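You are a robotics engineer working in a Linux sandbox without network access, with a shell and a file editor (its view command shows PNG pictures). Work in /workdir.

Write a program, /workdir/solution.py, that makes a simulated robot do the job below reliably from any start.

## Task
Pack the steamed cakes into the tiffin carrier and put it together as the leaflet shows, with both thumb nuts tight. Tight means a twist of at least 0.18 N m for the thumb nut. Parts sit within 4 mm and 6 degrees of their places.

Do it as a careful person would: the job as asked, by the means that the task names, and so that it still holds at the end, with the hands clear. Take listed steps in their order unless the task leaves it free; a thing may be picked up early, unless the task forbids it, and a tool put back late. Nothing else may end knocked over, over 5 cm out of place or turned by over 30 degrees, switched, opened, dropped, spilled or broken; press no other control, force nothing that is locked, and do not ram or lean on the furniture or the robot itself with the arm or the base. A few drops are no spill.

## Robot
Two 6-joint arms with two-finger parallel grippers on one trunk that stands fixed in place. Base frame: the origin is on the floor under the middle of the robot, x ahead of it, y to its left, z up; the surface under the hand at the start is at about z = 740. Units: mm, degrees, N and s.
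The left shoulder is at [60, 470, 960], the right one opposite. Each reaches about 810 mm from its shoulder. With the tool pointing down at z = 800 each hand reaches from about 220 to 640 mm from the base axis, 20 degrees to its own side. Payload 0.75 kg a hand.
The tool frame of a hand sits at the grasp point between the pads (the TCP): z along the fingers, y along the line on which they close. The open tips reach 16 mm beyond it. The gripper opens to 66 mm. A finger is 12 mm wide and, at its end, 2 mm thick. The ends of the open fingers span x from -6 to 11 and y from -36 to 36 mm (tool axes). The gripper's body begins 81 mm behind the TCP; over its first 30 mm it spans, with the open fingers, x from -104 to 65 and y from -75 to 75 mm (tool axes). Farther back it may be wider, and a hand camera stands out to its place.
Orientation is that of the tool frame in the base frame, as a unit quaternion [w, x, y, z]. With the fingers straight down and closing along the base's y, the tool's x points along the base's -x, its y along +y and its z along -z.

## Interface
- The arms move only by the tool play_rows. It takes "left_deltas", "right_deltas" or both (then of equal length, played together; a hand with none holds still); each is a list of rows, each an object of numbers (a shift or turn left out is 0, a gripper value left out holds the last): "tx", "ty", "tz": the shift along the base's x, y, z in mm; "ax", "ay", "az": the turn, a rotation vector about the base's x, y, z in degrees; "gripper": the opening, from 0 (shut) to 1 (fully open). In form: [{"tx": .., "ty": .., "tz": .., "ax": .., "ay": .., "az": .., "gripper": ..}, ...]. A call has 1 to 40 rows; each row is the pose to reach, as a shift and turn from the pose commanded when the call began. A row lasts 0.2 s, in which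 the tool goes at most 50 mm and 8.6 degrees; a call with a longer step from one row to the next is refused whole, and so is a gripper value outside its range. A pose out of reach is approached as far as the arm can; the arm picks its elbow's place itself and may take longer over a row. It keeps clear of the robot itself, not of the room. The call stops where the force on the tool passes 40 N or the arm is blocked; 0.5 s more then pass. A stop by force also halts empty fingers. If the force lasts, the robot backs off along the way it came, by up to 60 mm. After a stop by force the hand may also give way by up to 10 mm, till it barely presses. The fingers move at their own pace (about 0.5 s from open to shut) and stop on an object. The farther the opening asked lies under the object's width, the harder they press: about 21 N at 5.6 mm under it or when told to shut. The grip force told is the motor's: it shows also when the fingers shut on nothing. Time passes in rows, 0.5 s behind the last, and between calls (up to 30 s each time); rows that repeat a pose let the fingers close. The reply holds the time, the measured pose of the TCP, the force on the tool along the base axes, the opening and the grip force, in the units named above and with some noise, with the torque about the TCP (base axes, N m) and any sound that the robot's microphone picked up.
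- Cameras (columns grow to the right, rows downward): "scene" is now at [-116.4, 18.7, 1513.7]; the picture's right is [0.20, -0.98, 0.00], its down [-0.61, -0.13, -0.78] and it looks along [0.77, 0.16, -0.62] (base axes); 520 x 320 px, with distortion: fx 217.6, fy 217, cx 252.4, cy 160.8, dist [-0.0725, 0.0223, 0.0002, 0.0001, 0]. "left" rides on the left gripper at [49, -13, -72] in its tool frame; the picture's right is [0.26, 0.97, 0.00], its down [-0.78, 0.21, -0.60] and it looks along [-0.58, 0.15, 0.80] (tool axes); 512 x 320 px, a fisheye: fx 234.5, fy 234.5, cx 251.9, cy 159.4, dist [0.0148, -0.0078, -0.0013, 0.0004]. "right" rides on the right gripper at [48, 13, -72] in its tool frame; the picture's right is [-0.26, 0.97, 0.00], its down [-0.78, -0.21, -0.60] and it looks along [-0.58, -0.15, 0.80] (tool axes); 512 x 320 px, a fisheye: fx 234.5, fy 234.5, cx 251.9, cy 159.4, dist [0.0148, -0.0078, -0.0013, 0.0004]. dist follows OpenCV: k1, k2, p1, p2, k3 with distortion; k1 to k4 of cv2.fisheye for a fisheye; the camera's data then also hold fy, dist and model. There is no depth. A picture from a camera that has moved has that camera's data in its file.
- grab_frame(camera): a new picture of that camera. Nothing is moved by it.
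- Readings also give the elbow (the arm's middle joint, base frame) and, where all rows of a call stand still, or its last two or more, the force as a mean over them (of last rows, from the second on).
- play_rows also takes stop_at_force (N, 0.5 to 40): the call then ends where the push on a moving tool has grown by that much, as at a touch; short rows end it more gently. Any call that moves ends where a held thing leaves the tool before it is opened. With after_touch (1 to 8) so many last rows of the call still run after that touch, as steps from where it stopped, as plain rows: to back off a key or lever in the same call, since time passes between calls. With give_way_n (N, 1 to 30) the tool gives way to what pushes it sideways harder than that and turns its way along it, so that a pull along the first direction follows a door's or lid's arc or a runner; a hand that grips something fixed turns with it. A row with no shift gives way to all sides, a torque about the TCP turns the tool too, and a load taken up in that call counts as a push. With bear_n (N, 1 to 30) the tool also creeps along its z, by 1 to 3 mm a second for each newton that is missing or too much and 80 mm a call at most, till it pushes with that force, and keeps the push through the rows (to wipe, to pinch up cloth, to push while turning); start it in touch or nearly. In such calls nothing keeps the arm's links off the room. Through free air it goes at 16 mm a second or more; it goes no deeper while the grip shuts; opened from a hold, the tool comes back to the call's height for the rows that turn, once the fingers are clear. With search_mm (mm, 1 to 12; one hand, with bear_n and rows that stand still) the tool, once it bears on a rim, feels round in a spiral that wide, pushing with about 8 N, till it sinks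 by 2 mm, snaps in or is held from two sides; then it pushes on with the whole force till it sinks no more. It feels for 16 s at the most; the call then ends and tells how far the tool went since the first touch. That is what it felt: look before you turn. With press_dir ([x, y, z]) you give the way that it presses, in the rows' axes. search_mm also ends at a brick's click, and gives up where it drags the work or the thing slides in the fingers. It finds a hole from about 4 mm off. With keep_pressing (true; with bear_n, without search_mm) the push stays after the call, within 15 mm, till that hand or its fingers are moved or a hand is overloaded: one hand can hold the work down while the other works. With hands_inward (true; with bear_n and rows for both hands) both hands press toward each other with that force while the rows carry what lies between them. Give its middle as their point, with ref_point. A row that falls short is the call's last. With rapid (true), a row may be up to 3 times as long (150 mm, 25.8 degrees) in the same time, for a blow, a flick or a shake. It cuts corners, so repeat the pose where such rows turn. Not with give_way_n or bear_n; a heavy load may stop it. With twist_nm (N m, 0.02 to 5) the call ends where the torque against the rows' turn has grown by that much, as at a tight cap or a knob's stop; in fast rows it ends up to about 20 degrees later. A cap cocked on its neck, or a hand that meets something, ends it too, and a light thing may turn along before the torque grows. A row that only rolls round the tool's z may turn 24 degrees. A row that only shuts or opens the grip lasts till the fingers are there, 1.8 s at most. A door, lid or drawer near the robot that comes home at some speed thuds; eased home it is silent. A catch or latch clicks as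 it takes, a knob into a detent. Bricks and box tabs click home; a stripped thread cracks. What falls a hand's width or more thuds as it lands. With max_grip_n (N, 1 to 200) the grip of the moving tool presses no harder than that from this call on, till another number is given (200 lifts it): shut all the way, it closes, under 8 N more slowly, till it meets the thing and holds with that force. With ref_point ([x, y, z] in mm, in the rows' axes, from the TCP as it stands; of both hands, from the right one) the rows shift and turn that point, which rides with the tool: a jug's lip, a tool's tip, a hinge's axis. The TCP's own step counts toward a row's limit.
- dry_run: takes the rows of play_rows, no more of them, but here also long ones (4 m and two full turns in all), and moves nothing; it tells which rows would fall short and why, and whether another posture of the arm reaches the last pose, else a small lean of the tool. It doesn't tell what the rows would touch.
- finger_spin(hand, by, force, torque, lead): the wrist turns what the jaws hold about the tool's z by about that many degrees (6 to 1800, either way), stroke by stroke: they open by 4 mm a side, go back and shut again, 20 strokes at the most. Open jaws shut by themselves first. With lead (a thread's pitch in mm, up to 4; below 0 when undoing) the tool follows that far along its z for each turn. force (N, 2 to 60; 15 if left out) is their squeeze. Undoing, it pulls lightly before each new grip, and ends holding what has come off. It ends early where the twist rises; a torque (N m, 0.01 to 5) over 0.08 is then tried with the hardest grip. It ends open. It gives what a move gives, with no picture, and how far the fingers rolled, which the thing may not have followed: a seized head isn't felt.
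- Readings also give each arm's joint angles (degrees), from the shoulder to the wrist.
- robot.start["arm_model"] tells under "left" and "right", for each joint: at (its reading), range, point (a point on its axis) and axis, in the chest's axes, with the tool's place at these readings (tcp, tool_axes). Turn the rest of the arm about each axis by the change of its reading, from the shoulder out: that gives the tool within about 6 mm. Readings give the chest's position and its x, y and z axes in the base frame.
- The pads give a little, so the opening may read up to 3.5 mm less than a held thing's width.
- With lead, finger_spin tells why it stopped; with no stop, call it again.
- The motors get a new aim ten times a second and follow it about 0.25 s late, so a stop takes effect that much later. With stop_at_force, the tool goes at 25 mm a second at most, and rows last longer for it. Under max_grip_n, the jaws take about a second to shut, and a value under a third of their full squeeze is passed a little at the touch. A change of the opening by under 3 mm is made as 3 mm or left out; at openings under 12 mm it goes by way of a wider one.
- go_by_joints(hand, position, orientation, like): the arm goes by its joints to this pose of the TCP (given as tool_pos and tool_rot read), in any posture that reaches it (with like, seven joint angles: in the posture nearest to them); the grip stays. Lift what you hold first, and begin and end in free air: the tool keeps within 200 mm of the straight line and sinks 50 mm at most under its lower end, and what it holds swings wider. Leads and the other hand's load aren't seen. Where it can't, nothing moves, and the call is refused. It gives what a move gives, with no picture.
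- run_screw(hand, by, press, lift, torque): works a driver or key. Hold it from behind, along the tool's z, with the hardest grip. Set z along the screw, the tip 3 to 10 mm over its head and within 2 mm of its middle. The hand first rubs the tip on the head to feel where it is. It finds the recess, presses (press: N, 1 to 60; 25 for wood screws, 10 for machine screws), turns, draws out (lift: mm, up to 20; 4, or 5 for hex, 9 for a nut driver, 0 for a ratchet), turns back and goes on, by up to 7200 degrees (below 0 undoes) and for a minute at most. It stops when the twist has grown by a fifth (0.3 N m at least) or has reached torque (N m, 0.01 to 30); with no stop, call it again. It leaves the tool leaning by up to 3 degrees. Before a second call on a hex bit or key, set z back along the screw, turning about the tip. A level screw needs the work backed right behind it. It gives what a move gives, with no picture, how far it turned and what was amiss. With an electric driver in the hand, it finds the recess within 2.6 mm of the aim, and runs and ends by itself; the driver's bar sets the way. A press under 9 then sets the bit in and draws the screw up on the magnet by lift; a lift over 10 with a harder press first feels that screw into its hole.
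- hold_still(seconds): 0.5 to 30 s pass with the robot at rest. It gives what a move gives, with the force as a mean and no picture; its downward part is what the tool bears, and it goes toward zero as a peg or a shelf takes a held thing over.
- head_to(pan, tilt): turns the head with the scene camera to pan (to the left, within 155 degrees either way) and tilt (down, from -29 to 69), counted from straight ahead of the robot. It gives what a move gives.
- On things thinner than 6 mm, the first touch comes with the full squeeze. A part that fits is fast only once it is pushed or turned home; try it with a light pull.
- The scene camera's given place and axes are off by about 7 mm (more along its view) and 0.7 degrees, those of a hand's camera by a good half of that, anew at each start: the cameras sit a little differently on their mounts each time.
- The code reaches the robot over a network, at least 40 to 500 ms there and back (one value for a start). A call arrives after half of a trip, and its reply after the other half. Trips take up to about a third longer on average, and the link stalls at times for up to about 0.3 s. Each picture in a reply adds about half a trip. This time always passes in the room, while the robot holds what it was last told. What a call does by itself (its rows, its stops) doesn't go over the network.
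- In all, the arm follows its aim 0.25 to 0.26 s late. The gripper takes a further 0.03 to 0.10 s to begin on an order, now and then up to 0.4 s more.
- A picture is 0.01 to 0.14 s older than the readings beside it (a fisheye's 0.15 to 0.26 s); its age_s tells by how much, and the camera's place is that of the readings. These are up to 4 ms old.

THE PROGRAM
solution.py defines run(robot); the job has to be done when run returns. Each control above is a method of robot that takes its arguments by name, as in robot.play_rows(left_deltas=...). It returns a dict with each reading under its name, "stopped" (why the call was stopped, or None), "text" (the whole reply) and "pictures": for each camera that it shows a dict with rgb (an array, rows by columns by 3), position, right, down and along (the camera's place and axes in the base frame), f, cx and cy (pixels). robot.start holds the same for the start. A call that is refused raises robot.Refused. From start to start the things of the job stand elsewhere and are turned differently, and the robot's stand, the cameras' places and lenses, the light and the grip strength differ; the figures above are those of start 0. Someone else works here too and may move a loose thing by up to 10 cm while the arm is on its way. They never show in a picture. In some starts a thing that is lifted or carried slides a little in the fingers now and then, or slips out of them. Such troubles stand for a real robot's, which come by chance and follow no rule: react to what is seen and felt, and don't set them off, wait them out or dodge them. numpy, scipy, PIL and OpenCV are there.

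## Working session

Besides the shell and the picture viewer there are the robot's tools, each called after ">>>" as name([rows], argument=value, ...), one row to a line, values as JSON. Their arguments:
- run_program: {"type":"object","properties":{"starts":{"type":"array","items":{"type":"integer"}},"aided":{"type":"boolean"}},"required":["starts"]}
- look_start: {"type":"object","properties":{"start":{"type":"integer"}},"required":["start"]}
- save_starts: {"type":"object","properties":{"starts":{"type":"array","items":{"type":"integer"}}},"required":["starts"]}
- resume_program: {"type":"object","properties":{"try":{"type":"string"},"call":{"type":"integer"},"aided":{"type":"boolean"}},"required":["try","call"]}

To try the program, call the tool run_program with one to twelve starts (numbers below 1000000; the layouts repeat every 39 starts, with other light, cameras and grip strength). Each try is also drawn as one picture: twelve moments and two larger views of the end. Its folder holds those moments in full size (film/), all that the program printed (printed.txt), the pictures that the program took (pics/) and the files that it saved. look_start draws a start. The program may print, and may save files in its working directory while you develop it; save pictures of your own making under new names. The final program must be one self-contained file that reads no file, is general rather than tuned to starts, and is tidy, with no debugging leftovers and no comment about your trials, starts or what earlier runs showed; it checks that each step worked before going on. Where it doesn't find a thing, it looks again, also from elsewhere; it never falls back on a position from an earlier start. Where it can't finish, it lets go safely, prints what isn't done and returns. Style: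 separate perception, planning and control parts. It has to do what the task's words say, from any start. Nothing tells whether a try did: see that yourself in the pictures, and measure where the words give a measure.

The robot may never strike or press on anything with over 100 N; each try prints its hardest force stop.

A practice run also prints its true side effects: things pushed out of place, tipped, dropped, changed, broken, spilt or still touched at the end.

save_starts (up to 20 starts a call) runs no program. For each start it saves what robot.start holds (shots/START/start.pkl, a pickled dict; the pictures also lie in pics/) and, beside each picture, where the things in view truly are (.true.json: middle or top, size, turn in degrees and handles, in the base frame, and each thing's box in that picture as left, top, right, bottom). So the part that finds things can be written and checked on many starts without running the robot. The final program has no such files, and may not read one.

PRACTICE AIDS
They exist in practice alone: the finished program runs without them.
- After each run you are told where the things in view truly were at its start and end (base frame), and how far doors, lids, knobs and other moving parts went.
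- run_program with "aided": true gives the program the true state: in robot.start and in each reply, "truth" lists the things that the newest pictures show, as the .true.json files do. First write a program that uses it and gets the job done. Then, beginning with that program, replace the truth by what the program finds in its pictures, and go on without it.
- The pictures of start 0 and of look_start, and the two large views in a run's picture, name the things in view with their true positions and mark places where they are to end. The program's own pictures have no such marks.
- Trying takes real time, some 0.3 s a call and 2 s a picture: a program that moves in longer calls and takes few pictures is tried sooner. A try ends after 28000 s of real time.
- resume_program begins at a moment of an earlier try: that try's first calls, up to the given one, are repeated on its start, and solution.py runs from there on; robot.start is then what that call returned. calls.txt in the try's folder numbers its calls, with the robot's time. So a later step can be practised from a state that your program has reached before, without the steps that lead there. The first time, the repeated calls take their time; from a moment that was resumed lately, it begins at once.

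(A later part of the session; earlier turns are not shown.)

```bash
cd /workdir; cat src/g_plan.py
```

```text
# ======================================================================================
# Planning: grasps, free space, ways, and where to put things down
# ======================================================================================

DOWN = np.diag([-1.0, 1.0, -1.0])
BACK_OFF = pose((0, 0, -45))        # from a grasp to where the hand takes its last look
LIFT = 30.0
NUT_GRASP_HEIGHT = 22.5
STROKE = 90.0                       # the open fingers would meet the handle in a longer one
MOST_LEAN = 56.0
SWERVES = np.array([(0, 0, 0), (-70, 0, 0), (-140, 0, 0), (-70, 0, 70), (-210, 0, 0), (-100, 100, 0), (-100, -100, 0)])

Grip = namedtuple("Grip", "opening release least most force")
GRIPS = {"pan": Grip(30, 20, 1, 9, 200), "cover": Grip(46, 34, 15, 24, 200), "handle": Grip(42, 30, 11, 20, 200),
         "leg": Grip(20, 16, 0.6, 6, 200), "nut": Grip(46, 33, 21, 28, 200), "cake": Grip(60, 48, 29, 44, 4),
         "frame": Grip(40, 38, 16, 26, 200)}
Seat = namedtuple("Seat", "parent local")
Transfer = namedtuple("Transfer", "cost arm grasp opening goal seat")


def tool_turn(yaw, lean=0.0):
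    """The tool pointing down with its camera side at yaw + 180; a lean swings its body to that side."""
    return about(2, yaw) @ about(1, -np.asarray(lean)) @ DOWN


def spun(count):
    """That many poses, turned evenly about z."""
    return pose(rotation=about(2, np.arange(count) * 360 / count))


def grasp_table(hold):
    """Tool poses in a thing's own frame, and what each costs when the thing is to be fitted with it.

    Parts with lugs are best held so that the camera sees the holes. The frame is held by the lowest pan's lug.
    """
    def at(height, yaw, lean, depth=8, side=3):
        return pose(height * UP, tool_turn(yaw, lean)) @ pose((-side, 0, -depth))

    def on_wall(side, angle, lean):
        grasp = pose(PAN_WALL * heading(side * angle) + 42 * UP, tool_turn(side * (angle + 90), lean))
        cost = ((angle - 38) / 20) ** 2 + ((lean + 33) / 11) ** 2 + 16 * (side < 0)
        return grasp, cost if angle < 80 and -50 < lean < 0 else np.inf

    if hold == "pan":
        table = [on_wall(side, angle, lean)
                 for side in SIDES for angle in (38, 55, 72, 90, 115, 142) for lean in (-54, -42, -30, -15, 0, 25)]
    elif hold == "cover":
        table = [(at(15.5, yaw, lean), ((yaw - 90) / 35) ** 2 + ((lean + 15) / 25) ** 2)
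                 for yaw in range(0, 180, 15) for lean in (-36, -24, -12, 0, 15, 30)]
    elif hold == "leg":
        table = [(shifted(at(16, yaw, s * lean, 11, 3.4), (36.5, 0, 0)), np.inf)
                 for yaw in (90, 270) for s in SIDES for lean in (38, 46, 54)]
    elif hold == "frame":
        table = [(shifted(at(LEVELS[PANS[1]] - PLATE / 2, 0, lean, 10), (SPAN + 6, 0, 0)), 0) for lean in (-50, -54)]
    elif hold == "handle":
        table = [(at(51, 0, lean), ((lean + 30) / 15) ** 2) for lean in (-42, -32, -22, -10, 0, 15, 30)]
    elif hold == "nut":
        table = [(at(9.5, 0, lean, 12, 2 * (lean != 0)), np.inf if lean else 0) for lean in range(-135, 136, 9)]
    else:
        table = [(at(23, 0, lean), ((lean + 8) / 30) ** 2 if abs(lean) < 45 else np.inf)
                 for lean in range(-132, 133, 11)]
    return tuple(np.array(column) for column in zip(*table))


GRASPS = {hold: grasp_table(hold) for hold in GRIPS}


def steady_pose(thing):
    """The thing's pose; for a round one, without the turn about its own axis that no picture shows."""
    standing = about(1, 180 * (thing.pose[2, 2] < -0.8))
    return pose(thing.place, swing(standing[:, 2], thing.pose[:3, 2]) @ standing) if thing.small else thing.pose


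def entry_height(thing, seat):
    """How far over its seat a thing meets the tips of the rods, or a cake the rim of its pan."""
    if thing.family == "cake":
        return PAN_HEIGHT - PLATE
    return ROD_TOP - seat.local[2, 3] - (PAN_HEIGHT - PLATE) * (thing.family == "pan")


def hover_height(thing, seat):
    """How far over its seat a thing is clear of the carrier."""
    return entry_height(thing, seat) + (PAN_HEIGHT + 10 if thing.family == "pan" else 18)


@functools.lru_cache(maxsize=None)
def hand_points(name, gap):
    """Points on a hand in its tool frame, and how much room each needs besides."""
    fingers = gripper_solids(gap)
    near, far = skin_of(fingers, 4), skin_of(fingers, 9)
    side = -13 if name == "left" else 13
    body = skin_of([box((-25, 25), (-75, 75), (-111, -81), "robot"), box((-104, -25), (-25, 25), (-150, -100), "robot"),
                    box((25, 65), (side - 20, side + 20), (-111, -60), "robot")], 11)
    points = np.vstack([near[near[:, 2] > -14], far[far[:, 2] <= -14]])
    return np.vstack([points, body]), np.r_[np.zeros(len(points)), np.full(len(body), 4.0)]


@functools.lru_cache(maxsize=None)
def coarse_skin(kind):
    return skin_of(SOLIDS[kind], 7)


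class Space:
    """The free space over the table, leaving out one thing and what rides on it."""

    ENOUGH, LIMB = 24.0, 42.0
    TRUNK = 200.0, 828.0    # how far ahead and up the robot's own stand keeps its arms off

    def __init__(self, scene, ignored=None):
        self.to_board = inverse(scene.board.pose)
        others = [thing for thing in scene.things[2:] if not thing.rides_on(ignored)]
        self.points = np.vstack([apply(thing.pose, SKINS[thing.kind]) for thing in others] + [np.zeros((1, 3))])
        self.tree = cKDTree(self.points, balanced_tree=False, compact_nodes=False)

    def distance(self, points, within, floor=True):
        """From each point to the nearest thing, the leaflet behind the board, the robot's stand, or the floor."""
        x, y, z = np.moveaxis(apply(self.to_board, points), -1, 0)
        result = np.minimum(self.tree.query(points, distance_upper_bound=within)[0], within)
        result = np.minimum(result, np.maximum.reduce([195 - y, np.abs(x) - 340, z - 260]))
        result = np.minimum(result, (points[..., ::2] - self.TRUNK).max(-1))
        beside = np.maximum(np.abs(x) - BOARD_HALF[0], np.abs(y) - BOARD_HALF[1])
        return np.minimum(result, 1.6 * (z + np.clip(beside - 3, 0, BOARD_Z - TABLE_Z))) if floor else result

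    def room(self, arm, poses, gap, load=None):
        """The least clearance of the arm, and of the thing it holds, at each of these tool poses."""
        points, needs = hand_points(arm.name, round(gap))
        if load is not None:
            extra = apply(load.local, coarse_skin(load.kind))
            points, needs = np.vstack([points, extra]), np.r_[needs, np.zeros(len(extra))]
        _, elbow, wrist, tcp = arm.chain.links(arm.chain.joints(poses))
        limb = np.concatenate([np.linspace(elbow, wrist, 9), np.linspace(wrist, (wrist + 1.5 * tcp) / 2.5, 6)[:4]])
        return np.minimum((self.distance(apply(poses, points), self.ENOUGH + 4) - needs).min(-1),
                          self.distance(limb, self.ENOUGH + self.LIMB).min(0) - self.LIMB).clip(None, self.ENOUGH)


def crowding(room):
    """What it costs to work with so little clearance."""
    return 36 / room - 36 / Space.ENOUGH if room > 2 else 60 - 10 * room if room > -3 else np.inf


def strain(arm, poses):
    """What each tool pose costs for being near the ends of the joints' ranges; inf beyond them."""
    joints = arm.joints_for(poses)
    slack = arm.chain.slack(joints)
    lean = 180 - tilt_of(poses)
    cost = 3 * (np.maximum(1 - slack / 20, 0) ** 2).sum(-1) + (joints[..., 3] / 70) ** 2
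    cost = cost + (lean / 40) ** 4 + np.maximum(lean - 46, 0) / 2
    return np.where((slack.min(-1) < 0) | (lean > MOST_LEAN), np.inf, cost)


def approach_strain(arm, poses):
    return np.maximum.reduce([strain(arm, p) for p in (poses, poses @ BACK_OFF, raised(poses, LIFT))])


def column_strain(arm, poses, height):
    return np.maximum(strain(arm, poses), strain(arm, raised(poses, height)))


def onward_costs(arm, thing, spots, seat):
    """What it would cost at least to fit the thing from each of these poses, if nothing stood in the way."""
    (grasps, costs), spins = GRASPS[thing.family], spun(12 if thing.small else 2)
    if seat is not None:
        seated = seat.parent.pose @ seat.local @ spins @ grasps[:, None]
        costs = costs + column_strain(arm, seated, hover_height(thing, seat)).min(1)
    usable = np.isfinite(costs)
    takes = spots[:, None, None] @ (spins[:, None] @ grasps[usable])
    return (approach_strain(arm, takes) + costs[usable]).min((1, 2), initial=np.inf)


def travel(arm, poses):
    """A small cost for the time that it takes to get to each pose."""
    return np.abs((arm.joints_for(poses) - arm.linkage.joints) * [2, 2, 2, 1, 1, 1]).max(-1) / 200


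def cheapest(bounds, extra, patience=150):
    """The least sum of a bound and its extra cost, and its index; extras are worked out only as needed."""
    best = np.inf, None
    for count, flat in enumerate(np.argsort(bounds, axis=None)[:10 * patience]):
        index = np.unravel_index(flat, bounds.shape)
        if bounds[index] >= best[0] or count > patience and best[1] is not None:
            break
        cost = bounds[index] + extra(*index)
        if cost < best[0]:
            best = cost, index
    return best


def easing(length):
    """The shares of a move done after each row, for one that would take so many rows at full speed."""
    rows = np.arange(int(length) + (3 if length > 1 else 1))
    speeds = np.minimum(np.minimum(rows, rows[::-1]) + 0.6, 1.3) if len(rows) > 4 else np.ones(len(rows))
    return np.cumsum(speeds) / speeds.sum()


def glide(a, b, pace=1.0):
    """The poses of a straight move, one a row."""
    step = step_between(a, b)
    return np.array([moved(a, share * step) for share in easing(max(norm(step[:3]) / 36, norm(step[3:]) / 6.5) / pace)])


def step_sizes(poses):
    """The shift and the turn from each pose to the next."""
    cosine = ((poses[1:, :3, :3] * poses[:-1, :3, :3]).sum((1, 2)) - 1) / 2
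    return norm(np.diff(poses[:, :3, 3], axis=0), axis=1), np.degrees(np.arccos(np.clip(cosine, -1, 1)))


def detour(chain, ends, height, swerve):
    """Joint angles along a way between two poses: up to a height, over and down, swerving most at its middle."""
    def leg(end):
        rise = max(height - end[2, 3], 0)
        shares = np.linspace(0, 1, int(np.ceil((rise + norm(swerve)) / 15)) + 1)[:, None]
        poses = shifted(end, shares * rise * UP + 0.4 * shares ** 3 * swerve)
        return np.unwrap(chain.joints(poses), period=360, axis=0)

    up, down = map(leg, ends)
    middle = (up[-1] + down[-1]) / 2
    bump = wrap(chain.joints(shifted(chain.tool(middle), 0.6 * swerve)) - middle) if norm(swerve) else np.zeros(6)
    count = int(((np.abs(up[-1] - down[-1]) + 3 * np.abs(bump)) / [2, 2, 3, 5, 5, 8]).max()) + 2
    over = np.linspace(up[-1], down[-1], count) + np.outer(np.sin(np.linspace(0, np.pi, count)), bump)
    joints = np.vstack([up[:-1], over, down[-2::-1]])
    return joints.clip(np.minimum(chain.LOW, joints[[0, -1]].min(0)), np.maximum(chain.HIGH, joints[[0, -1]].max(0)))


def clear_way(scene, arm, target, gap):
    """The poses, one a row, of the lowest way to the target that keeps clear of everything; None if there is none."""
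    space, chain, ends = Space(scene, arm.held), arm.chain, np.array([arm.pose, target])
    heights = np.arange(np.clip(ends[:, 2, 3].min(), 1000 if scene.missing else 0, 1100), 1110, 30)
    best = -np.inf, None, None
    for swerve, height in itertools.product(SWERVES, heights):
        joints = detour(chain, ends, height, swerve)
        poses = chain.tool(joints)
        room, (shifts, turns) = space.room(arm, poses, gap, arm.held), step_sizes(poses)
        gone = np.r_[0, np.cumsum(shifts + turns)]
        wanted = np.minimum(np.minimum(room[0] + 0.08 * gone, room[-1] + 0.08 * (gone[-1] - gone)), 22) - 3
        spare = (room - wanted).min()
        if spare > best[0] + 0.5:
            speeds = np.clip(1.5 * np.minimum(room[1:], room[:-1]), 12, 36)
            best = spare, joints, np.r_[0, np.cumsum(np.maximum(shifts / speeds, turns / 6.5) + 1e-6)]
        if spare >= 0 or best[0] > -5 and height == heights[-1]:
            break
    spare, joints, rows = best
    if spare < -12:
        return None
    return chain.tool(np.column_stack([np.interp(rows[-1] * easing(rows[-1]), rows, angles) for angles in joints.T]))


class Mover:
    """Weighs the ways in which one arm can take one thing, where it is or from another pose, and set it down."""

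    def __init__(self, space, arm, thing, rng, origin=None):
        self.hold = thing.hold if origin is None else thing.family
        self.space, self.arm, self.thing, self.grip = space, arm, thing, GRIPS[self.hold]
        self.spins = spun(24 if thing.small else 2)
        self.holding = arm.held is thing and origin is None
        self.opening = self.grip.release + 4 if thing.place[2] > BOARD_Z + 10 and origin is None else self.grip.opening
        if self.holding:
            self.grasps = self.takes = inverse(thing.local)[None]
            self.fit_costs = self.take_costs = np.zeros(1)
            if 180 - tilt_of(self.grasps[0]) > {"nut": 4, "cake": 52, "leg": 0}.get(self.hold, 180):
                self.fit_costs = np.full(1, np.inf)
        else:
            self.grasps, self.fit_costs = GRASPS[self.hold]
            self.take_costs, self.takes = self.weigh_takes(steady_pose(thing) if origin is None else origin, rng)

    def weigh_takes(self, origin, rng):
        """For each grasp the cost of taking the thing, and the grasp as it is best turned.

        The handle and a pan may also be taken askew, since they swing into line as the fingers shut.
        A pan has to swing up, so the fingers point into it.
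        """
        slants = {"handle": [0, -10, 10, -20, 20], "pan": [0, 12, 24]}.get(self.hold, [0])
        outward = np.where((self.grasps[:, :2, 1] * self.grasps[:, :2, 3]).sum(1) < 0, -1, 1)
        slanted = pose(rotation=about(0, np.outer(outward, slants)))
        takes = (self.spins[:, None] @ self.grasps[:, None, None] @ slanted[:, None]).reshape(len(slanted), -1, 4, 4)
        poses = origin @ takes
        slanting = (poses[..., 2, 1] / {"pan": 0.05, "handle": 0.13}.get(self.hold, 0.3)) ** 2
        bounds = approach_strain(self.arm, poses) + travel(self.arm, poses) + slanting
        bounds += rng.uniform(0, self.thing.failures, bounds.shape)

        def extra(at):
            passed = np.array([at, at @ pose((0, 0, -22)), at @ BACK_OFF, raised(at, LIFT)])
            return crowding(self.space.room(self.arm, passed, self.opening).min())

        costs, indices = zip(*(cheapest(own, lambda k: extra(options[k]), 8) for own, options in zip(bounds, poses)))
        return np.array(costs), np.array([options[index or 0] for options, index in zip(takes, indices)])

    def column_crowding(self, at, height):
        heights = np.linspace(0, height ** 0.5, 3 + int(height / 40)) ** 2
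        return crowding(self.space.room(self.arm, raised(at, heights), self.grip.release).min())

    def seat_goals(self, seat):
        """The poses in which the thing sits right, and the tool's for each grasp and each of those."""
        goals = seat.parent.pose @ seat.local @ spun(36 if self.thing.small else 2)
        return goals, goals @ self.grasps[:, None]

    def fit(self, seat):
        """The best transfer straight to the seat."""
        goals, poses = self.seat_goals(seat)
        height = hover_height(self.thing, seat)
        bounds = (self.take_costs + self.fit_costs)[:, None] + column_strain(self.arm, poses, height)
        bounds += travel(self.arm, poses) * self.holding
        cost, index = cheapest(bounds, lambda g, k: self.column_crowding(poses[g, k], height), 300)
        return Transfer(cost, self.arm, self.takes[index[0]], self.opening, goals[index[1]], seat) if index else None

    def resting_poses(self):
        """Poses on a flat floor to let the thing go in, with their costs: a tipped thing may be left to rock or lie."""
        tips = {0: 0.0}
        if self.thing.small and (tilt_of(self.thing.pose) > 38 or self.holding):
            lying = 80 if self.thing.family == "cake" else 90
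            tips.update({s * tip: cost for s in SIDES for tip, cost in ((9, 1.5), (18, 5), (lying, 30))})
            tips[180] = 70
        poses = pose(rotation=about(1, np.array(list(tips))))
        points = apply(poses, SKINS[self.thing.kind])
        return shifted(poses, -points.mean(1) * [1, 1, 0] - points.min(1) * UP), np.array(list(tips.values()))

    def park(self, spots, spot_costs):
        """The best transfer to one of these upright poses on the board, and that pose's index."""
        rests, rest_costs = self.resting_poses()
        usable = np.flatnonzero(np.isfinite(self.take_costs))
        goals = (spots[:, None, None] @ (self.spins[::2 if self.thing.small else 1, None] @ rests)).reshape(-1, 4, 4)
        costs = (spot_costs[:, None, None] + np.zeros((len(goals) // len(spots) // len(rests), 1)) + rest_costs).ravel()
        poses = goals @ self.grasps[usable, None]
        bounds = self.take_costs[usable, None] + costs + column_strain(self.arm, poses, 2 * LIFT)
        bounds += travel(self.arm, poses) * self.holding
        cost, index = cheapest(bounds, lambda g, k: self.column_crowding(poses[g, k], 2 * LIFT))
        if index is None:
            return None, None
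        transfer = Transfer(cost, self.arm, self.takes[usable[index[0]]], self.opening, goals[index[1]], None)
        return transfer, index[1] * len(spots) // len(goals)


def free_spots(scene, space, thing, keep_out):
    """Upright poses on the board in which the thing would stand free, and a cost for near neighbours."""
    grid = np.array(list(itertools.product(np.arange(-410, 411, 10.0), np.arange(-150, 151, 10.0), [0])))
    places = apply(scene.board.pose, grid)
    taken = cKDTree(np.vstack([space.points[::3, :2], keep_out]))
    body = {"pan": 64, "cover": 64, "handle": 11, "cake": 22, "nut": 13}[thing.family]
    places = places[(taken.query(places[:, :2])[0] > body + 7) & (scene.inset(places) > min(body + 12, 50))]
    spots = pose(places[:, None], about(2, np.arange(0, 180, 180 if thing.small else 15))).reshape(-1, 4, 4)
    room = taken.query(spots[:, :2, 3])[0] - body
    if not thing.small:
        ends = apply(spots, [(s * x, 0, 0) for s in SIDES for x in (26, 52, 78)])
        room = np.minimum(room, taken.query(ends[..., :2])[0].min(1) - 14)
        room = np.where(scene.inset(ends).min(1) > (5 if thing.family == "handle" else -30), room, 0)
    return spots[room > 7], 60 / room[room > 7]


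def spot_marks(spots):
    """Points that lie the farther apart the more the upright poses differ."""
    return np.c_[spots[:, :2, 3], 25 * heading(2 * yaw_of(spots))]


class Planner:
    """Decides on the next transfer, on where the frame is to stand, and on where to look from."""

    def __init__(self, scene):
        self.scene, self.arms, self.fitter = scene, scene.rig.arms, scene.rig.left
        self.rng = np.random.default_rng(0)

    def transfer(self, thing, seat=None, keep_out=np.zeros((0, 2))):
        """The next transfer that gets a thing to its seat, by way of a spot on the board if need be.

        Without a seat, it gets the thing away from the keep_out points.
        """
        space = Space(self.scene, thing)
        holder = next((arm for arm in self.arms if arm.held is thing), None)
        movers = [Mover(space, arm, thing, self.rng) for arm in self.arms if holder in (None, arm)]
        direct = movers[0].fit(seat) if seat and movers[0].arm is self.fitter else None
        if direct and holder and thing.askew:
            direct = direct._replace(cost=direct.cost + 100)
        if direct and direct.cost < (30 if holder else 14):
            return direct
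        movers = [mover for mover in movers if np.isfinite(mover.take_costs).any()]
        spots, costs = free_spots(self.scene, space, thing, keep_out)
        costs = costs + norm(spots[:, :3, 3] - thing.place, axis=1) / 250 + 3
        for rest in thing.rests:
            costs += 8 * (norm(spot_marks(spots) - spot_marks(rest[None]), axis=1) < 25)
        for count in (30, 150) if len(spots) else ():
            options = [self.stopover(mover, spots[near], costs[near], seat)
                       for mover in movers for near in [self.shortlist(spots, costs, mover.arm, count)]]
            if any(options):
                return min(filter(None, options + [direct]), key=lambda option: option.cost)
        return direct

    def shortlist(self, spots, costs, arm, count):
        """The indices of some good spots, well apart, in reach of this arm and of the one that fits things."""
        for user in (arm, self.fitter):
            reach = norm(spots[:, :2, 3] - user.chain.shoulder[:2], axis=1)
            costs = costs + (np.maximum(reach - 540, 0) / 50) ** 2 + (np.maximum(330 - reach, 0) / 50) ** 2
        marks, chosen = spot_marks(spots), []
        while len(chosen) < count and np.isfinite(costs).any():
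            chosen.append(costs.argmin())
            costs = np.where(norm(marks - marks[chosen[-1]], axis=1) < 22, np.inf, costs)
        return chosen

    def stopover(self, mover, spots, costs, seat):
        """The best transfer to one of the spots, counting what it costs to go on from there."""
        detoured = 25 + np.abs(norm(spots[:, :2, 3] - self.fitter.chain.shoulder[:2], axis=1) - 450) / 10
        onward, checked = np.minimum(onward_costs(self.fitter, mover.thing, spots, seat), detoured), set()
        while True:
            option, k = mover.park(spots, costs + onward)
            if option is None or k in checked or len(checked) == 12:
                return option
            checked.add(k)
            fitter = Mover(mover.space, self.fitter, mover.thing, self.rng, spots[k])
            cost = getattr(fitter.fit(seat), "cost", np.inf) if seat else min(fitter.take_costs + fitter.fit_costs)
            onward[k] = np.clip(cost - 5, onward[k], detoured[k])

    def shade(self, thing, sites):
        """How far, from 0 to 1, a thing lies behind the carrier at each site, as the fitting arm comes to it."""
        offset = thing.place - sites[..., :3, 3]
        sideways = np.cross(unit((sites[..., :3, 3] - self.fitter.chain.shoulder) * [1, 1, 0]), offset)[..., 2]
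        return np.clip((offset[..., 0] - 40) / 30, 0, 1) * np.clip((150 - np.abs(sideways)) / 30, 0, 1)

    def take_cost(self, thing, site):
        """What it would cost at least to take a thing if the carrier stood at that site."""
        frame = self.scene.frame
        present, frame.local = frame.local, site
        space = Space(self.scene, thing)
        frame.local = present
        return min(Mover(space, arm, thing, self.rng).take_costs.min(initial=150) for arm in self.arms)

    def site_costs(self, sites):
        """How ill each site suits the fitting arm for turning both nuts."""
        shoulder = self.fitter.chain.shoulder
        reach = norm(apply(sites, [(s * SPAN, 0, 0) for s in SIDES])[..., :2] - shoulder[:2], axis=2)
        corners = apply(sites, list(itertools.product((-94, 94), (-67, 67), [0])))
        costs = (np.maximum(reach.max(1) - 525, 0) / 10) ** 2 + (np.maximum(380 - reach.min(1), 0) / 20) ** 2
        costs += (np.minimum(self.scene.inset(corners).min(1), 0) / 8) ** 2
        return costs + (np.minimum(sites[:, 1, 3] - 250, 0) / 40) ** 2

    def site(self, fixed, wanted=None):
        """Where the frame should stand for the fitting arm to turn both nuts and to get at the small things.

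        Gives that pose, the things in the way there (none of the fixed ones), and the ground it passes over.
        Once packing has begun, it is only towed off for a clear gain, such as to free the thing wanted next.
        """
        frame, packed = self.scene.frame, wanted is not None
        loose = [thing for thing in self.scene.things[2:] if not thing.rides_on(frame)]
        steps = np.array(list(itertools.product(range(-180, 61, 30), range(-180, 391, 30), [0]) if packed else
                              itertools.product(range(-195, 61, 15), range(-60, 391, 15), (0, -15, 15, -30, 30))))
        sites = pose(frame.place + steps * [1, 1, 0], about(2, yaw_of(frame.pose) + steps[:, 2]))
        bounds = self.site_costs(sites) + sum(4 * self.shade(thing, sites) for thing in loose if thing.small)
        bounds += (15 if packed else 2) * steps.any(1) + norm(steps[:, :2], axis=1) / 120 + (steps[:, 2] / 15) ** 2
        hidden = packed and wanted.place[2] < BOARD_Z + BASE_TOP - 2 and self.shade(wanted, frame.pose) > 0
        unhindered = hidden and self.take_cost(wanted, raised(frame.pose, -1000))
        trees = [cKDTree(apply(thing.pose, coarse_skin(thing.kind))[:, :2]) for thing in loose]
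        sole = np.array(list(itertools.product(np.linspace(-94, 94, 17), np.linspace(-67, 67, 13), [0])))

        def passage(k):
            ground = apply(glide(frame.pose, sites[k]), sole).reshape(-1, 3)
            fresh = ground[(np.abs(apply(inverse(frame.pose), ground)[:, :2]) > [97, 70]).any(1), :2]
            return ground[:, :2], [tree.query(fresh, distance_upper_bound=40)[0].min(initial=40) for tree in trees]

        def extra(k):
            cost = sum((np.inf if thing in (*fixed, wanted) else 3 if thing.small else 5) if gap < 12
                       else 15 / gap - 15 / 40 for thing, gap in zip(loose, passage(k)[1]))
            if np.isinf(cost) or packed and steps[k].any() and self.haul_grasp(frame, sites[k]) is None:
                return np.inf
            return cost + (hidden and max(self.take_cost(wanted, sites[k]) - unhindered, 0))

        _, index = cheapest(bounds, extra, 600)
        ground, gaps = passage(index)
        return sites[index], [thing for thing, gap in zip(loose, gaps) if gap < 12], ground

    def haul_grasp(self, handhold, site):
        """The grasp of the frame, or of the pan on it, with which the frame is best slid to the site, or None."""
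        arm, frame = self.fitter, self.scene.frame
        mover = Mover(Space(self.scene, None if handhold is frame else handhold), arm, handhold, self.rng)
        beside = Space(self.scene, frame)
        way = np.array([moved(frame.pose, share * step_between(frame.pose, site)) for share in np.linspace(0, 1, 6)])
        poses = way @ inverse(frame.pose) @ handhold.pose @ mover.takes[:, None]
        bounds = mover.take_costs + column_strain(arm, poses, 40).max(1) + mover.fit_costs.clip(0, 3)
        cost, index = cheapest(bounds, lambda g: crowding(beside.room(arm, poses[g], mover.grip.release).min())
                               + mover.column_crowding(handhold.pose @ mover.takes[g], 60))
        return None if index is None or handhold is frame and cost > 50 else mover.takes[index]

    def viewpoint(self, point, height, arms=None, whim=0.0):
        """An arm, and a pose at least that high from which its camera has the point in view."""
        space, best = Space(self.scene), (np.inf, None, None)
        turns = tool_turn(np.arange(0, 360, 20)[:, None, None], np.array([-25, -10, 5, 20])[:, None])
        sights = (turns @ about(1, np.array([-8, -22])))[..., 2]
        for arm in arms or self.arms:
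            mounts = turns @ arm.told_mount[:3, 3]
            distance = (height + mounts[..., 2] - point[2]) / -sights[..., 2]
            poses = pose(point - distance[..., None] * sights - mounts, turns)
            bounds = strain(arm, poses) + 2 * travel(arm, poses) + distance / 60
            bounds += self.rng.uniform(0, whim, bounds.shape)
            cost, index = cheapest(bounds, lambda *k: 3 * crowding(space.room(arm, poses[k][None], arm.gap)[0]), 30)
            if cost < best[0]:
                best = cost, arm, poses[index]
        return best[1:]

    def stroke_middle(self, nut, seat, near=None):
        """The tool's pose halfway through a stroke on a nut, with the fingers abreast of the handle.

        Of the two, it is the one nearer to a given pose, or else the one that shows the carrier if the wrist allows.
        """
        place = apply(seat.parent.pose, [*nut.local[:2, 3], seat.local[2, 3]])
        yaws = bearing(seat.parent.place - place) + np.array([0, 180])
        facing, averted = pose(place + NUT_GRASP_HEIGHT * UP, tool_turn(yaws))
        if near is not None:
            return facing if near[:3, 0] @ facing[:3, 0] > 0 else averted
        return facing if abs(self.fitter.joints_for(facing)[5]) + STROKE / 2 < Chain.HIGH[5] - 10 else averted

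    def rest_pose(self, arm):
        return pose(arm.chain.shoulder + [270, 0, 70], tool_turn(0))
```

```bash
cd /workdir; sed -n 1,330p src/i_skills.py
```

```text
class Hands:
    """The skills: looking for things, taking them, setting them down, and turning the nuts."""

    def __init__(self, rig, scene, planner):
        self.rig, self.scene, self.planner, self.belief = rig, scene, planner, rig.belief

    def go(self, arm, target, gap=None):
        """Takes a clear way to a pose, after the other arm has made room."""
        other = self.rig.other(arm)
        if abs(other.pose[1, 3] - target[1, 3]) < 330 or abs(other.pose[1, 3]) < 330 and other.pose[2, 3] < 970:
            self.rest(other)
        self.travel(arm, target, gap)

    def travel(self, arm, target, gap=None):
        if arm.held is not None and self.scene.on_rods(arm.held):
            self.withdraw(arm, BOARD_Z + ROD_TOP + 12 - arm.held.place[2])
        way = clear_way(self.scene, arm, target, max(gap or 0, arm.gap))
        if way is None:
            raise Trouble(f"there is no clear way for the {arm.name} arm")
        arm.follow(way, gap)

    def rest(self, arm):
        if arm.miss(self.planner.rest_pose(arm)) > 40:
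            self.travel(arm, self.planner.rest_pose(arm))

    def view(self, point, *focus, height=985, arms=None, whim=0.0):
        """Looks at a point from above; tells whether the things in focus showed."""
        arm, at = self.planner.viewpoint(point, height, arms, whim)
        if arm is None:
            return False
        self.go(arm, at)
        return self.scene.look(arm, *focus)

    def survey(self):
        """Looks the board over with both hands."""
        for arm, places in zip(self.rig.arms, ((-70, -310), (130, 340))):
            for x in places:
                self.view(apply(self.scene.board.pose, (x, 0, 0)), height=1000, arms=[arm])

    def search(self, thing):
        """Looks from more and more places until the thing is found, first where it last was."""
        grid = itertools.product((-450, -300, -150, 0, 150, 300, 450), (-110, 100), [0])
        points, last = apply(self.scene.board.pose, list(grid)), thing.place
        if last.any():
            below = np.r_[last[:2], BOARD_Z]
            points = sorted(points, key=lambda point: norm(point - last))
            points = [last if last[2] < BOARD_Z + ROD_TOP else below, below, *points]
        for whim, arms in ((1, [arm for arm in self.rig.arms if arm.held is None]), (5, self.rig.arms)):
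            for point in points:
                if not thing.found:
                    self.view(point, whim=whim, arms=arms)
        if not thing.found:
            raise Hopeless(f"a {thing.kind} is nowhere to be seen")

    def take(self, arm, thing, grasp, opening):
        """Grips a thing with the tool at that pose in its frame; tells False if it was not as planned for."""
        grip, planned = GRIPS[thing.hold], steady_pose(thing) @ grasp
        self.go(arm, planned @ BACK_OFF, opening)
        self.belief.loosen(thing, thing.spread(1.5, yaw=1) if thing.parent is None else thing.spread(0.3))
        if not self.scene.inspect(arm, thing):
            self.scene.forget(thing)
            raise Trouble(f"the {thing.kind} is not where it was")
        target = steady_pose(thing) @ grasp
        change = step_between(planned, target)
        if norm(change[:3]) > 14 or norm(change[3:]) > 9:
            return False
        arm.follow(np.concatenate([glide(arm.pose, target @ pose((0, 0, -30)), 0.5),
                                   glide(target @ pose((0, 0, -30)), target, 0.4)]))
        arm.settle(target, 1.8)
        arm.grip(0, grip.force)
        if not grip.least < arm.gap < grip.most:
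            arm.grip(opening)
            arm.move(arm.pose @ BACK_OFF, 0.5)
            raise Trouble(f"the fingers missed the {thing.kind}")
        self.take_over(arm, thing, grasp, target)
        return True

    def take_over(self, arm, thing, grasp, target):
        """Notes that the thing now rides in the hand, lined up with the fingers."""
        thing.askew = thing.small and (tilt_of(thing.pose) > 5 or abs(self.scene.inset(thing.place)) < 20)
        if thing.small:
            lined_up = thing.local @ inverse(thing.pose) @ target @ inverse(self.unspun(grasp))
            thing.local = pose(thing.local[:3, 3], lined_up)
        else:
            slant = np.degrees(np.arctan(grasp[2, 1] / grasp[2, 2]))
            thing.local = thing.local @ grasp @ pose(rotation=about(0, slant)) @ inverse(grasp)
        self.belief.attach(thing, arm.hand)
        self.belief.loosen(thing, thing.spread(1.2, 1.2, 2, 2))
        arm.held = thing

    @staticmethod
    def unspun(grasp):
        """The same grasp of a round thing, in a frame whose y runs along the closing of the fingers."""
        return pose(rotation=about(2, 90 - bearing(grasp[:3, 1]))) @ grasp

    def pick(self, transfer, thing):
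        arm = transfer.arm
        if self.take(arm, thing, transfer.grasp, transfer.opening):
            arm.move(raised(arm.pose, LIFT), 0.5)
            self.check_hold(arm)

    def check_hold(self, arm, *others):
        """Makes sure by feel and by eye that the thing is still in the fingers, and finds how it sits there."""
        thing = arm.held
        if arm.gap < GRIPS[thing.hold].least:
            raise Trouble(f"the {thing.kind} slipped out")
        self.belief.loosen(thing, thing.spread(0.2, 0.2, 0.3, 0.3))
        if others:
            self.scene.look(arm, *others, thing)
        else:
            self.scene.inspect(arm, thing)
        for other in others:
            if self.scene.belied(other):
                self.scene.forget(other)
                raise Trouble(f"the {other.kind} is not where it was")

    def aim(self, arm, goal, height):
        """The tool pose that puts the held thing that high over a goal."""
        return raised(goal, height) @ inverse(arm.held.local)

    def release(self, arm, parent=None):
        thing, at, grip = arm.held, arm.pose, GRIPS[arm.held.hold]
        self.belief.attach(thing, parent)
        arm.held = None
        arm.grip(grip.release)
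        arm.settle(at, 3.5, tries=1)

    def withdraw(self, arm, height):
        arm.move(raised(arm.pose, height), 0.5)

    def set_down(self, transfer, thing):
        """Parks the held thing on the board."""
        arm, goal, hooked = transfer.arm, transfer.goal, thing.hold == "leg"
        self.go(arm, self.aim(arm, goal, LIFT))
        self.check_hold(arm)
        if not np.isfinite(strain(arm, self.aim(arm, goal, 0))) or arm.miss(self.aim(arm, goal, LIFT)) > 25:
            return
        arm.move(self.aim(arm, goal, 5), 0.4)
        arm.move(self.aim(arm, goal, 0.5), 0.15, free=False)
        self.release(arm)
        lying = tilt_of(goal) > 45
        at = thing.pose if lying else flat_pose(*thing.place[:2], BOARD_Z, yaw_of(thing.pose))
        self.belief.put(thing, at, thing.spread(4, 2, 10) if lying else thing.spread(3, yaw=2))
        if not lying:
            thing.rests.append(pose(thing.place) if thing.small else at)
        arm.move(arm.pose @ BACK_OFF if hooked else raised(arm.pose, 45), 0.5)
        if not self.scene.inspect(arm, thing):
            self.scene.forget(thing)

    def fit(self, transfer, thing):
        """Brings the held thing to its seat and lets go."""
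        arm, seat = transfer.arm, transfer.seat
        local = inverse(seat.parent.pose) @ transfer.goal
        entry, hover = entry_height(thing, seat), hover_height(thing, seat)

        def aim(height):
            return self.aim(arm, seat.parent.pose @ local, height)

        def look_at(height):
            self.check_hold(arm, self.scene.frame)
            return arm.miss(aim(height)) < 20 and np.isfinite(strain(arm, aim(height)))

        self.go(arm, aim(hover))
        if not look_at(hover):
            return
        if thing.family == "cake":
            arm.move(aim(entry + 6), 0.5)
            if not look_at(entry + 6):
                return
            arm.move(aim(12), 0.4)
            look_at(12)
            arm.settle(aim(12), 1.5)
            arm.move(aim(1), 0.15, free=False)
        else:
            arm.follow(np.concatenate([glide(arm.pose, aim(hover - 5), 0.5),
                                       glide(aim(hover - 5), aim(entry + 7), 0.4)]))
            self.thread(arm, aim, entry, look_at)
        self.release(arm, seat.parent)
        if thing.family == "nut":
            self.belief.put(thing, raised(local, entry - 6), thing.spread(0.2, 2), seat.parent)
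        else:
            spread = thing.spread(2, 1.5, 4) if thing.small else thing.spread(1.2, 2.5, 2, 0.7)
            self.belief.put(thing, local, spread, seat.parent)
        self.withdraw(arm, 40)

    def thread(self, arm, aim, entry, look_at):
        """Lowers the held thing down the rods. It may catch on their tips and at the ends of their threads."""
        thing, height, catches, bias = arm.held, entry + 7, 0, np.zeros(3)
        holes = [(side * SPAN * (not thing.small), 0, 0) for side in SIDES]
        stages = [entry - 5.5] if thing.small else [entry - 8, max(entry - (ROD_TOP - THREAD_END) - 8, -1), -1]
        (allowed, circle), afresh = (3, 1.7) if thing.small else (4.5, 2.5), True
        while stages:
            goal = stages[0]
            if afresh:
                if not look_at(height):
                    raise Trouble(f"the {thing.kind} shifted in the fingers")
                arm.settle(shifted(aim(height - 2), bias), 0.9)
            if height - goal < 26:
                arm.stir(shifted(aim(goal), bias), circle + 0.5 * (catches % 3))
            else:
                arm.move(aim(goal), 0.25, free=False)
            if not thing.small:     # a catch swings a large part in the fingers
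                self.belief.loosen(thing, carry_matrix(thing.local[:3, 3])[:, 3:] * [0.7, 2, 0.5])
            look_at(goal)
            wanted = aim(goal) @ thing.local
            behind = (apply(thing.pose, holes) - apply(wanted, holes))[:, 2].max()
            afresh = behind > allowed
            catches += afresh
            if catches > (6 if thing.small else 4):
                thing.askew = True
                raise Trouble(f"the {thing.kind} does not go down the rods")
            if afresh:
                height = goal + behind + 7
                bias = np.clip(0.5 * (bias + wanted[:3, 3] - thing.place), -2.5, 2.5) * [1, 1, 0]
                self.withdraw(arm, aim(height)[2, 3] - arm.pose[2, 3])
            else:
                height, stages = goal, [stage for stage in stages if stage < goal]

    def haul(self, pan, site):
        """Slides the frame to a site by the empty pan that sits on it."""
        arm, frame = self.rig.left, self.scene.frame
        grasp = self.planner.haul_grasp(pan, site)
        if grasp is None:
            raise Trouble("the frame is out of reach")
        local = pan.local
        if not self.take(arm, pan, grasp, GRIPS["pan"].opening):
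            return
        try:
            for _ in range(6):
                step = step_between(frame.pose, site)
                length = max(norm(step[:3]) / 80, norm(step[3:]) / 20)
                if length < 0.1:
                    break
                self.slide(arm, local, moved(frame.pose, step / max(length, 1)))
            arm.move(self.aim(arm, frame.pose @ local, 0), 0.15, free=False)
        finally:
            self.release(arm, frame)
            self.belief.put(pan, local, pan.spread(1.2, 1, 1.5, 0.7), frame)
            self.withdraw(arm, 40)
        self.scene.look(arm, frame, pan)

    def slide(self, arm, local, goal):
        """One stretch of a haul, with the pan held just over its place on the frame."""
        frame = self.scene.frame
        way = raised(glide(frame.pose, goal, 0.3), 2.5) @ local @ inverse(arm.held.local)
        self.belief.attach(frame, arm.hand)
        try:
            arm.follow(way, free=False)
        finally:
            self.belief.put(frame, flat_pose(*frame.place[:2], BOARD_Z, yaw_of(frame.pose)), frame.spread(3, yaw=3))
        self.check_hold(arm, frame)

    def tow(self, site):
        """Slides the packed carrier to a site by its lowest lug, where the pull does not tip it."""
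        arm, frame = self.rig.left, self.scene.frame
        if not self.take(arm, frame, self.planner.haul_grasp(frame, site), GRIPS["frame"].opening):
            return
        try:
            arm.follow(glide(frame.pose, site, 0.25) @ inverse(frame.local), free=False)
        finally:
            self.release(arm)
            self.belief.put(frame, flat_pose(*frame.place[:2], BOARD_Z, yaw_of(frame.pose)), frame.spread(4, yaw=4))
            arm.move(arm.pose @ BACK_OFF, 0.5)
            self.scene.astray = True

    def recover(self):
        """After a trouble: notes what has left the fingers, and opens those again."""
        for arm in self.rig.arms:
            thing = arm.held
            if thing is not None:
                grip = GRIPS[thing.hold]
                arm.grip(0, grip.force)
                if arm.gap < grip.least:
                    arm.held = None
                    self.scene.forget(thing)
                    arm.grip(grip.release)

    def leave(self, arm):
        """Sets down whatever the hand still holds, and takes it out of the way."""
        for _ in range(3):
            with contextlib.suppress(*self.rig.troubles):
                self.recover()
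                transfer = arm.held and self.planner.transfer(arm.held)
                if transfer:
                    self.set_down(transfer, arm.held)
                if arm.held is None:
                    self.rest(arm)
                    return


class Nutting:
    """Turning a thumb nut that sits on its rod. The hand stays in one place, so that the carrier does too."""

    SNUG, TIGHT = 0.12, 0.18    # N m
    SQUEEZE = 28

    def __init__(self, hands, nut, seat):
        self.hands, self.scene, self.belief, self.arm = hands, hands.scene, hands.belief, hands.rig.left
        self.nut, self.seat, self.grip = nut, seat, GRIPS["nut"]

    def __enter__(self):
        self.hands.go(self.arm, raised(self.hands.planner.stroke_middle(self.nut, self.seat), 35), self.grip.opening)
        self.watch()
        if self.scene.belied(self.nut):
            self.scene.forget(self.nut)
            raise Trouble("the nut is not on its rod")
        self.arm.move(self.middle, 0.4)
        self.centre(1.0)
        self.arm.grip(self.grip.release)
        return self

    def __exit__(self, *trouble):
        self.arm.settle(self.middle, 5, tries=1)
        self.hands.withdraw(self.arm, 45)

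    @property
    def middle(self):
        return self.hands.planner.stroke_middle(self.nut, self.seat, self.arm.pose)

    @property
    def height(self):
        return self.nut.local[2, 3] - self.seat.local[2, 3]

    def watch(self, turned=0.0):
        """Finds the carrier and the nut again; the carrier may have turned along by so much."""
        frame, nut = self.scene.frame, self.nut
        self.belief.loosen(self.arm.hand, [0.5, 0.5, 0, 0, 0, 1])
        self.belief.loosen(frame, frame.spread(1.5, yaw=1))
```

```bash
cd /workdir; sed -n 330,600p src/i_skills.py
```

```text
        self.belief.loosen(frame, frame.spread(1.5, yaw=1))
        self.belief.loosen(frame, carry_matrix(frame.place - nut.place)[:, 5:] * turned / 5)
        self.belief.put(nut, raised(self.seat.local, np.clip(self.height, 0, 10)), nut.spread(0.7, 1.2), frame)
        self.scene.look(self.arm, frame, nut)
        if self.scene.belied(frame):
            raise Trouble("the carrier is not where it was")

    def centre(self, within, turned=0.0):
        self.watch(turned)
        if norm(step_between(self.arm.pose, self.middle)[:3] * [1, 1, 0.7]) > within:
            self.arm.settle(self.middle, 1.2)

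    def stroke(self, angle, step, twist):
        """Turns back, grips the nut, turns it and lets go.

        Tells how far the hand turned, whether the twist stopped it, and whether it was pushed aside.
        """
        arm = self.arm
        arm.roll((arm.joints_for(self.middle)[5] - arm.aim[5]) * arm.chain.sign[5] - angle / 2)
        arm.grip(0, self.SQUEEZE)
        gripped, start = self.grip.least < arm.gap < self.grip.most, arm.pose
        stopped = arm.roll(angle, step, twist_nm=twist) if gripped else None
        arm.grip(self.grip.release)
        if not gripped:
            raise Trouble("the fingers missed the nut")
        change = step_between(start, arm.pose)
        return norm(change[3:]), "torque" in (stopped or ""), norm(change[:2]) > 3.5

    def run_down(self):
        """Quick strokes until the nut bears on the handle; tells whether it did so from the start."""
        for count in range(1, 61):
            turned, stopped, aside = self.stroke(STROKE, 23, self.SNUG)
            stopped = stopped and turned < STROKE - 12
            if stopped or aside or count % 5 == 0:
                self.centre(3)
                if self.height < (4.5 if stopped else 2 if aside else -np.inf):
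                    return count == 1
        raise Trouble("the nut does not run down")

    def tighten(self):
        """Slow strokes until the twist has stopped two; where the fingers slip before that, less is asked."""
        margin = 0.12
        for _ in range(5):
            stops = 0
            for _ in range(7):
                turned, stopped, _ = self.stroke(50, 2.5, self.TIGHT + margin)
                self.centre(2.5, turned)
                stops += stopped
                if stops == 2:
                    return
            if self.run_down():
                margin /= 1.6
        raise Trouble("the nut does not get tight")


# ======================================================================================
# The job
# ======================================================================================


def is_seated(thing, seat):
    """Whether a cake stands in its ring, a nut is on its rod, or both holes of a larger part are down on the rods."""
    local = inverse(seat.parent.pose @ seat.local) @ thing.pose
    if thing.small:
        return norm(local[:3, 3] * [1, 1, thing.family == "cake" or 0.25]) < 3.5 and tilt_of(local) < 5.5
    offsets = np.abs(apply(local, [(side * SPAN, 0, 0) for side in SIDES])) - (SPAN, 0, 0)
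    return (np.abs(offsets) < (6, 6, 3.5)).all() and tilt_of(local) < 5.5


class Job:
    """The steps of the leaflet, each checked before the next."""

    TIME_LIMIT = 4000

    def __init__(self, robot):
        self.rig = Rig(robot)
        self.scene = Scene(self.rig)
        self.planner = Planner(self.scene)
        self.hands = Hands(self.rig, self.scene, self.planner)
        self.fitted = []

    def steps(self):
        """What is to be done, in words and as a function."""
        frame, scene = self.scene.frame, self.scene
        yield "find the things", self.find_things
        for pan, cake in zip(PANS, CAKES):
            seat = Seat(frame, pose(LEVELS[pan] * UP))
            yield f"put the {pan} on the frame", functools.partial(self.install, pan, seat)
            tray = next(thing for thing in scene.stock if thing.kind == pan)
            if pan == PANS[0]:
                haul = functools.partial(self.hands.haul, tray)
                yield "bring the frame within reach", functools.partial(self.relocate, haul)
            for side in SIDES:
                seat = Seat(tray, pose((side * SEAT, 0, PLATE)))
                yield f"put a {cake} in the {pan}", functools.partial(self.install, cake, seat)
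        for kind in ("cover", "handle"):
            yield f"put the {kind} on", functools.partial(self.install, kind, Seat(frame, pose(LEVELS[kind] * UP)))
        seats = [Seat(frame, pose((side * SPAN, 0, LEVELS["nut"]))) for side in SIDES]
        for seat in seats:
            yield "screw a thumb nut on", functools.partial(self.install, "nut", seat)
        yield "tighten the thumb nuts", functools.partial(self.tighten, seats)

    def find_things(self):
        start = self.rig.robot.start
        picture = start["pictures"]["scene"]
        for pan in (10, 30, -10, 0):
            if self.scene.find_board(picture):
                break
            self.rig.call("head_to", pan=pan, tilt=45)
            picture = self.rig.picture("scene")
        else:
            raise Trouble("the work board is nowhere to be seen")
        for arm in self.rig.arms:
            self.scene.find_mount(arm, start["pictures"][arm.name])
        for arm in self.rig.arms:
            self.scene.look(arm, picture=start["pictures"][arm.name])
        self.hands.survey()
        self.find_missing()
        self.check_frame()

    def check_frame(self):
        frame = self.scene.frame
        if frame.found and not self.hands.view(frame.place, frame, arms=[self.rig.left]):
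            self.scene.forget(frame)
        self.scene.astray = False

    def find_missing(self):
        if self.scene.astray:
            self.check_frame()
        for thing in self.scene.missing:
            self.hands.search(thing)

    def persist(self, attempt, tries):
        """Repeats an attempt until it tells that the step is done."""
        last = "too many tries"
        for _ in range(tries):
            if self.rig.time > self.TIME_LIMIT:
                raise Hopeless("time is up")
            try:
                self.find_missing()
                if attempt():
                    return
            except self.rig.troubles as trouble:
                if str(trouble) != last:
                    print(f"Trying again: {trouble}.")
                last = str(trouble)
                self.hands.recover()
        raise Trouble(last)

    def advance(self, thing, seat=None, keep_out=np.zeros((0, 2))):
        """Picks the thing up, or puts it down if it is in hand."""
        try:
            transfer = self.planner.transfer(thing, seat, keep_out)
            if transfer is None:
                self.hands.view(thing.place, thing, whim=5)
                if thing.small and not thing.held:
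                    self.scene.forget(thing)
                raise Trouble(f"no hand can move the {thing.kind}")
            if transfer.arm.held is None:
                self.hands.pick(transfer, thing)
            elif transfer.seat is None:
                self.hands.set_down(transfer, thing)
            else:
                self.hands.fit(transfer, thing)
        except Trouble:
            thing.failures += 1
            raise

    def install(self, kind, seat):
        """Gets a thing of that kind into a seat: the one in hand, or else the one nearest to the fitting arm."""
        def rank(thing):
            away = norm(thing.place - apply(seat.parent.pose, seat.local[:3, 3])) > 40
            return thing.parent is None, away, norm(thing.place - self.rig.left.chain.shoulder)

        def attempt():
            spare = [thing for thing in self.scene.stock if thing.kind == kind and thing not in self.fitted]
            thing = min(spare, key=rank)
            if thing.parent is None and is_seated(thing, seat):
                self.rig.belief.attach(thing, seat.parent)
            elif thing.parent is not seat.parent:
                if self.fitted and not thing.held:
                    self.relocate(self.hands.tow, thing)
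                self.advance(thing, seat)
                return False
            elif kind != "nut":
                self.check_seat(thing, seat)
            if kind == "nut":
                with Nutting(self.hands, thing, seat) as nutting:
                    nutting.run_down()
            self.fitted.append(thing)
            return True

        self.persist(attempt, 30)

    def check_seat(self, thing, seat):
        frame, arm = self.scene.frame, self.rig.left
        self.scene.look(arm, frame, thing)
        if not self.scene.shows(thing):
            self.hands.view(thing.place, frame, thing, arms=[arm])
        shown = self.scene.shows(thing)
        if shown and is_seated(thing, seat):
            return
        if shown and not thing.small:
            self.rig.belief.attach(thing, None)
        else:
            self.scene.forget(thing)
        raise Trouble(f"the {thing.kind} does not sit right")

    def tighten(self, seats):
        """Tightens the nuts by turns, since each changes the load on the other."""
        def attempt(nut, seat):
            with Nutting(self.hands, nut, seat) as nutting:
                nutting.tighten()
            return True

        for k in (1, 0, 1):
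            self.persist(functools.partial(attempt, self.fitted[k - 2], seats[k]), 4)

    def relocate(self, slide, wanted=None):
        """Slides the frame to where the arm gets at both rods and at a wanted thing, clearing the way first."""
        fixed, plan = [], None

        def attempt():
            nonlocal plan
            held = next((arm.held for arm in self.rig.arms if arm.held), None)
            if held is None or plan is None:
                plan = self.planner.site(fixed, wanted)
            site, blockers, ground = plan
            if held:
                self.advance(held, keep_out=ground)
            elif norm(step_between(self.scene.frame.pose, site)) < 1:
                return True
            elif not blockers:
                slide(site)
                fixed.clear()
            elif self.planner.transfer(blockers[0], keep_out=ground):
                self.advance(blockers[0], keep_out=ground)
            else:
                fixed.append(blockers[0])
            return False

        self.persist(attempt, 24)

    def finish(self):
        for arm in self.rig.arms:
            self.hands.leave(arm)


def run(robot):
    job = Job(robot)
    steps = list(job.steps())
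    for index, (words, step) in enumerate(steps):
        try:
            step()
        except Exception as trouble:    # whatever it is, the hands still have to let go
            print(f"Stopped: {trouble}. Not done: " + "; ".join(words for words, _ in steps[index:]) + ".")
            break
    else:
        print("The carrier is packed and put together, and both thumb nuts are tight.")
    job.finish()
```

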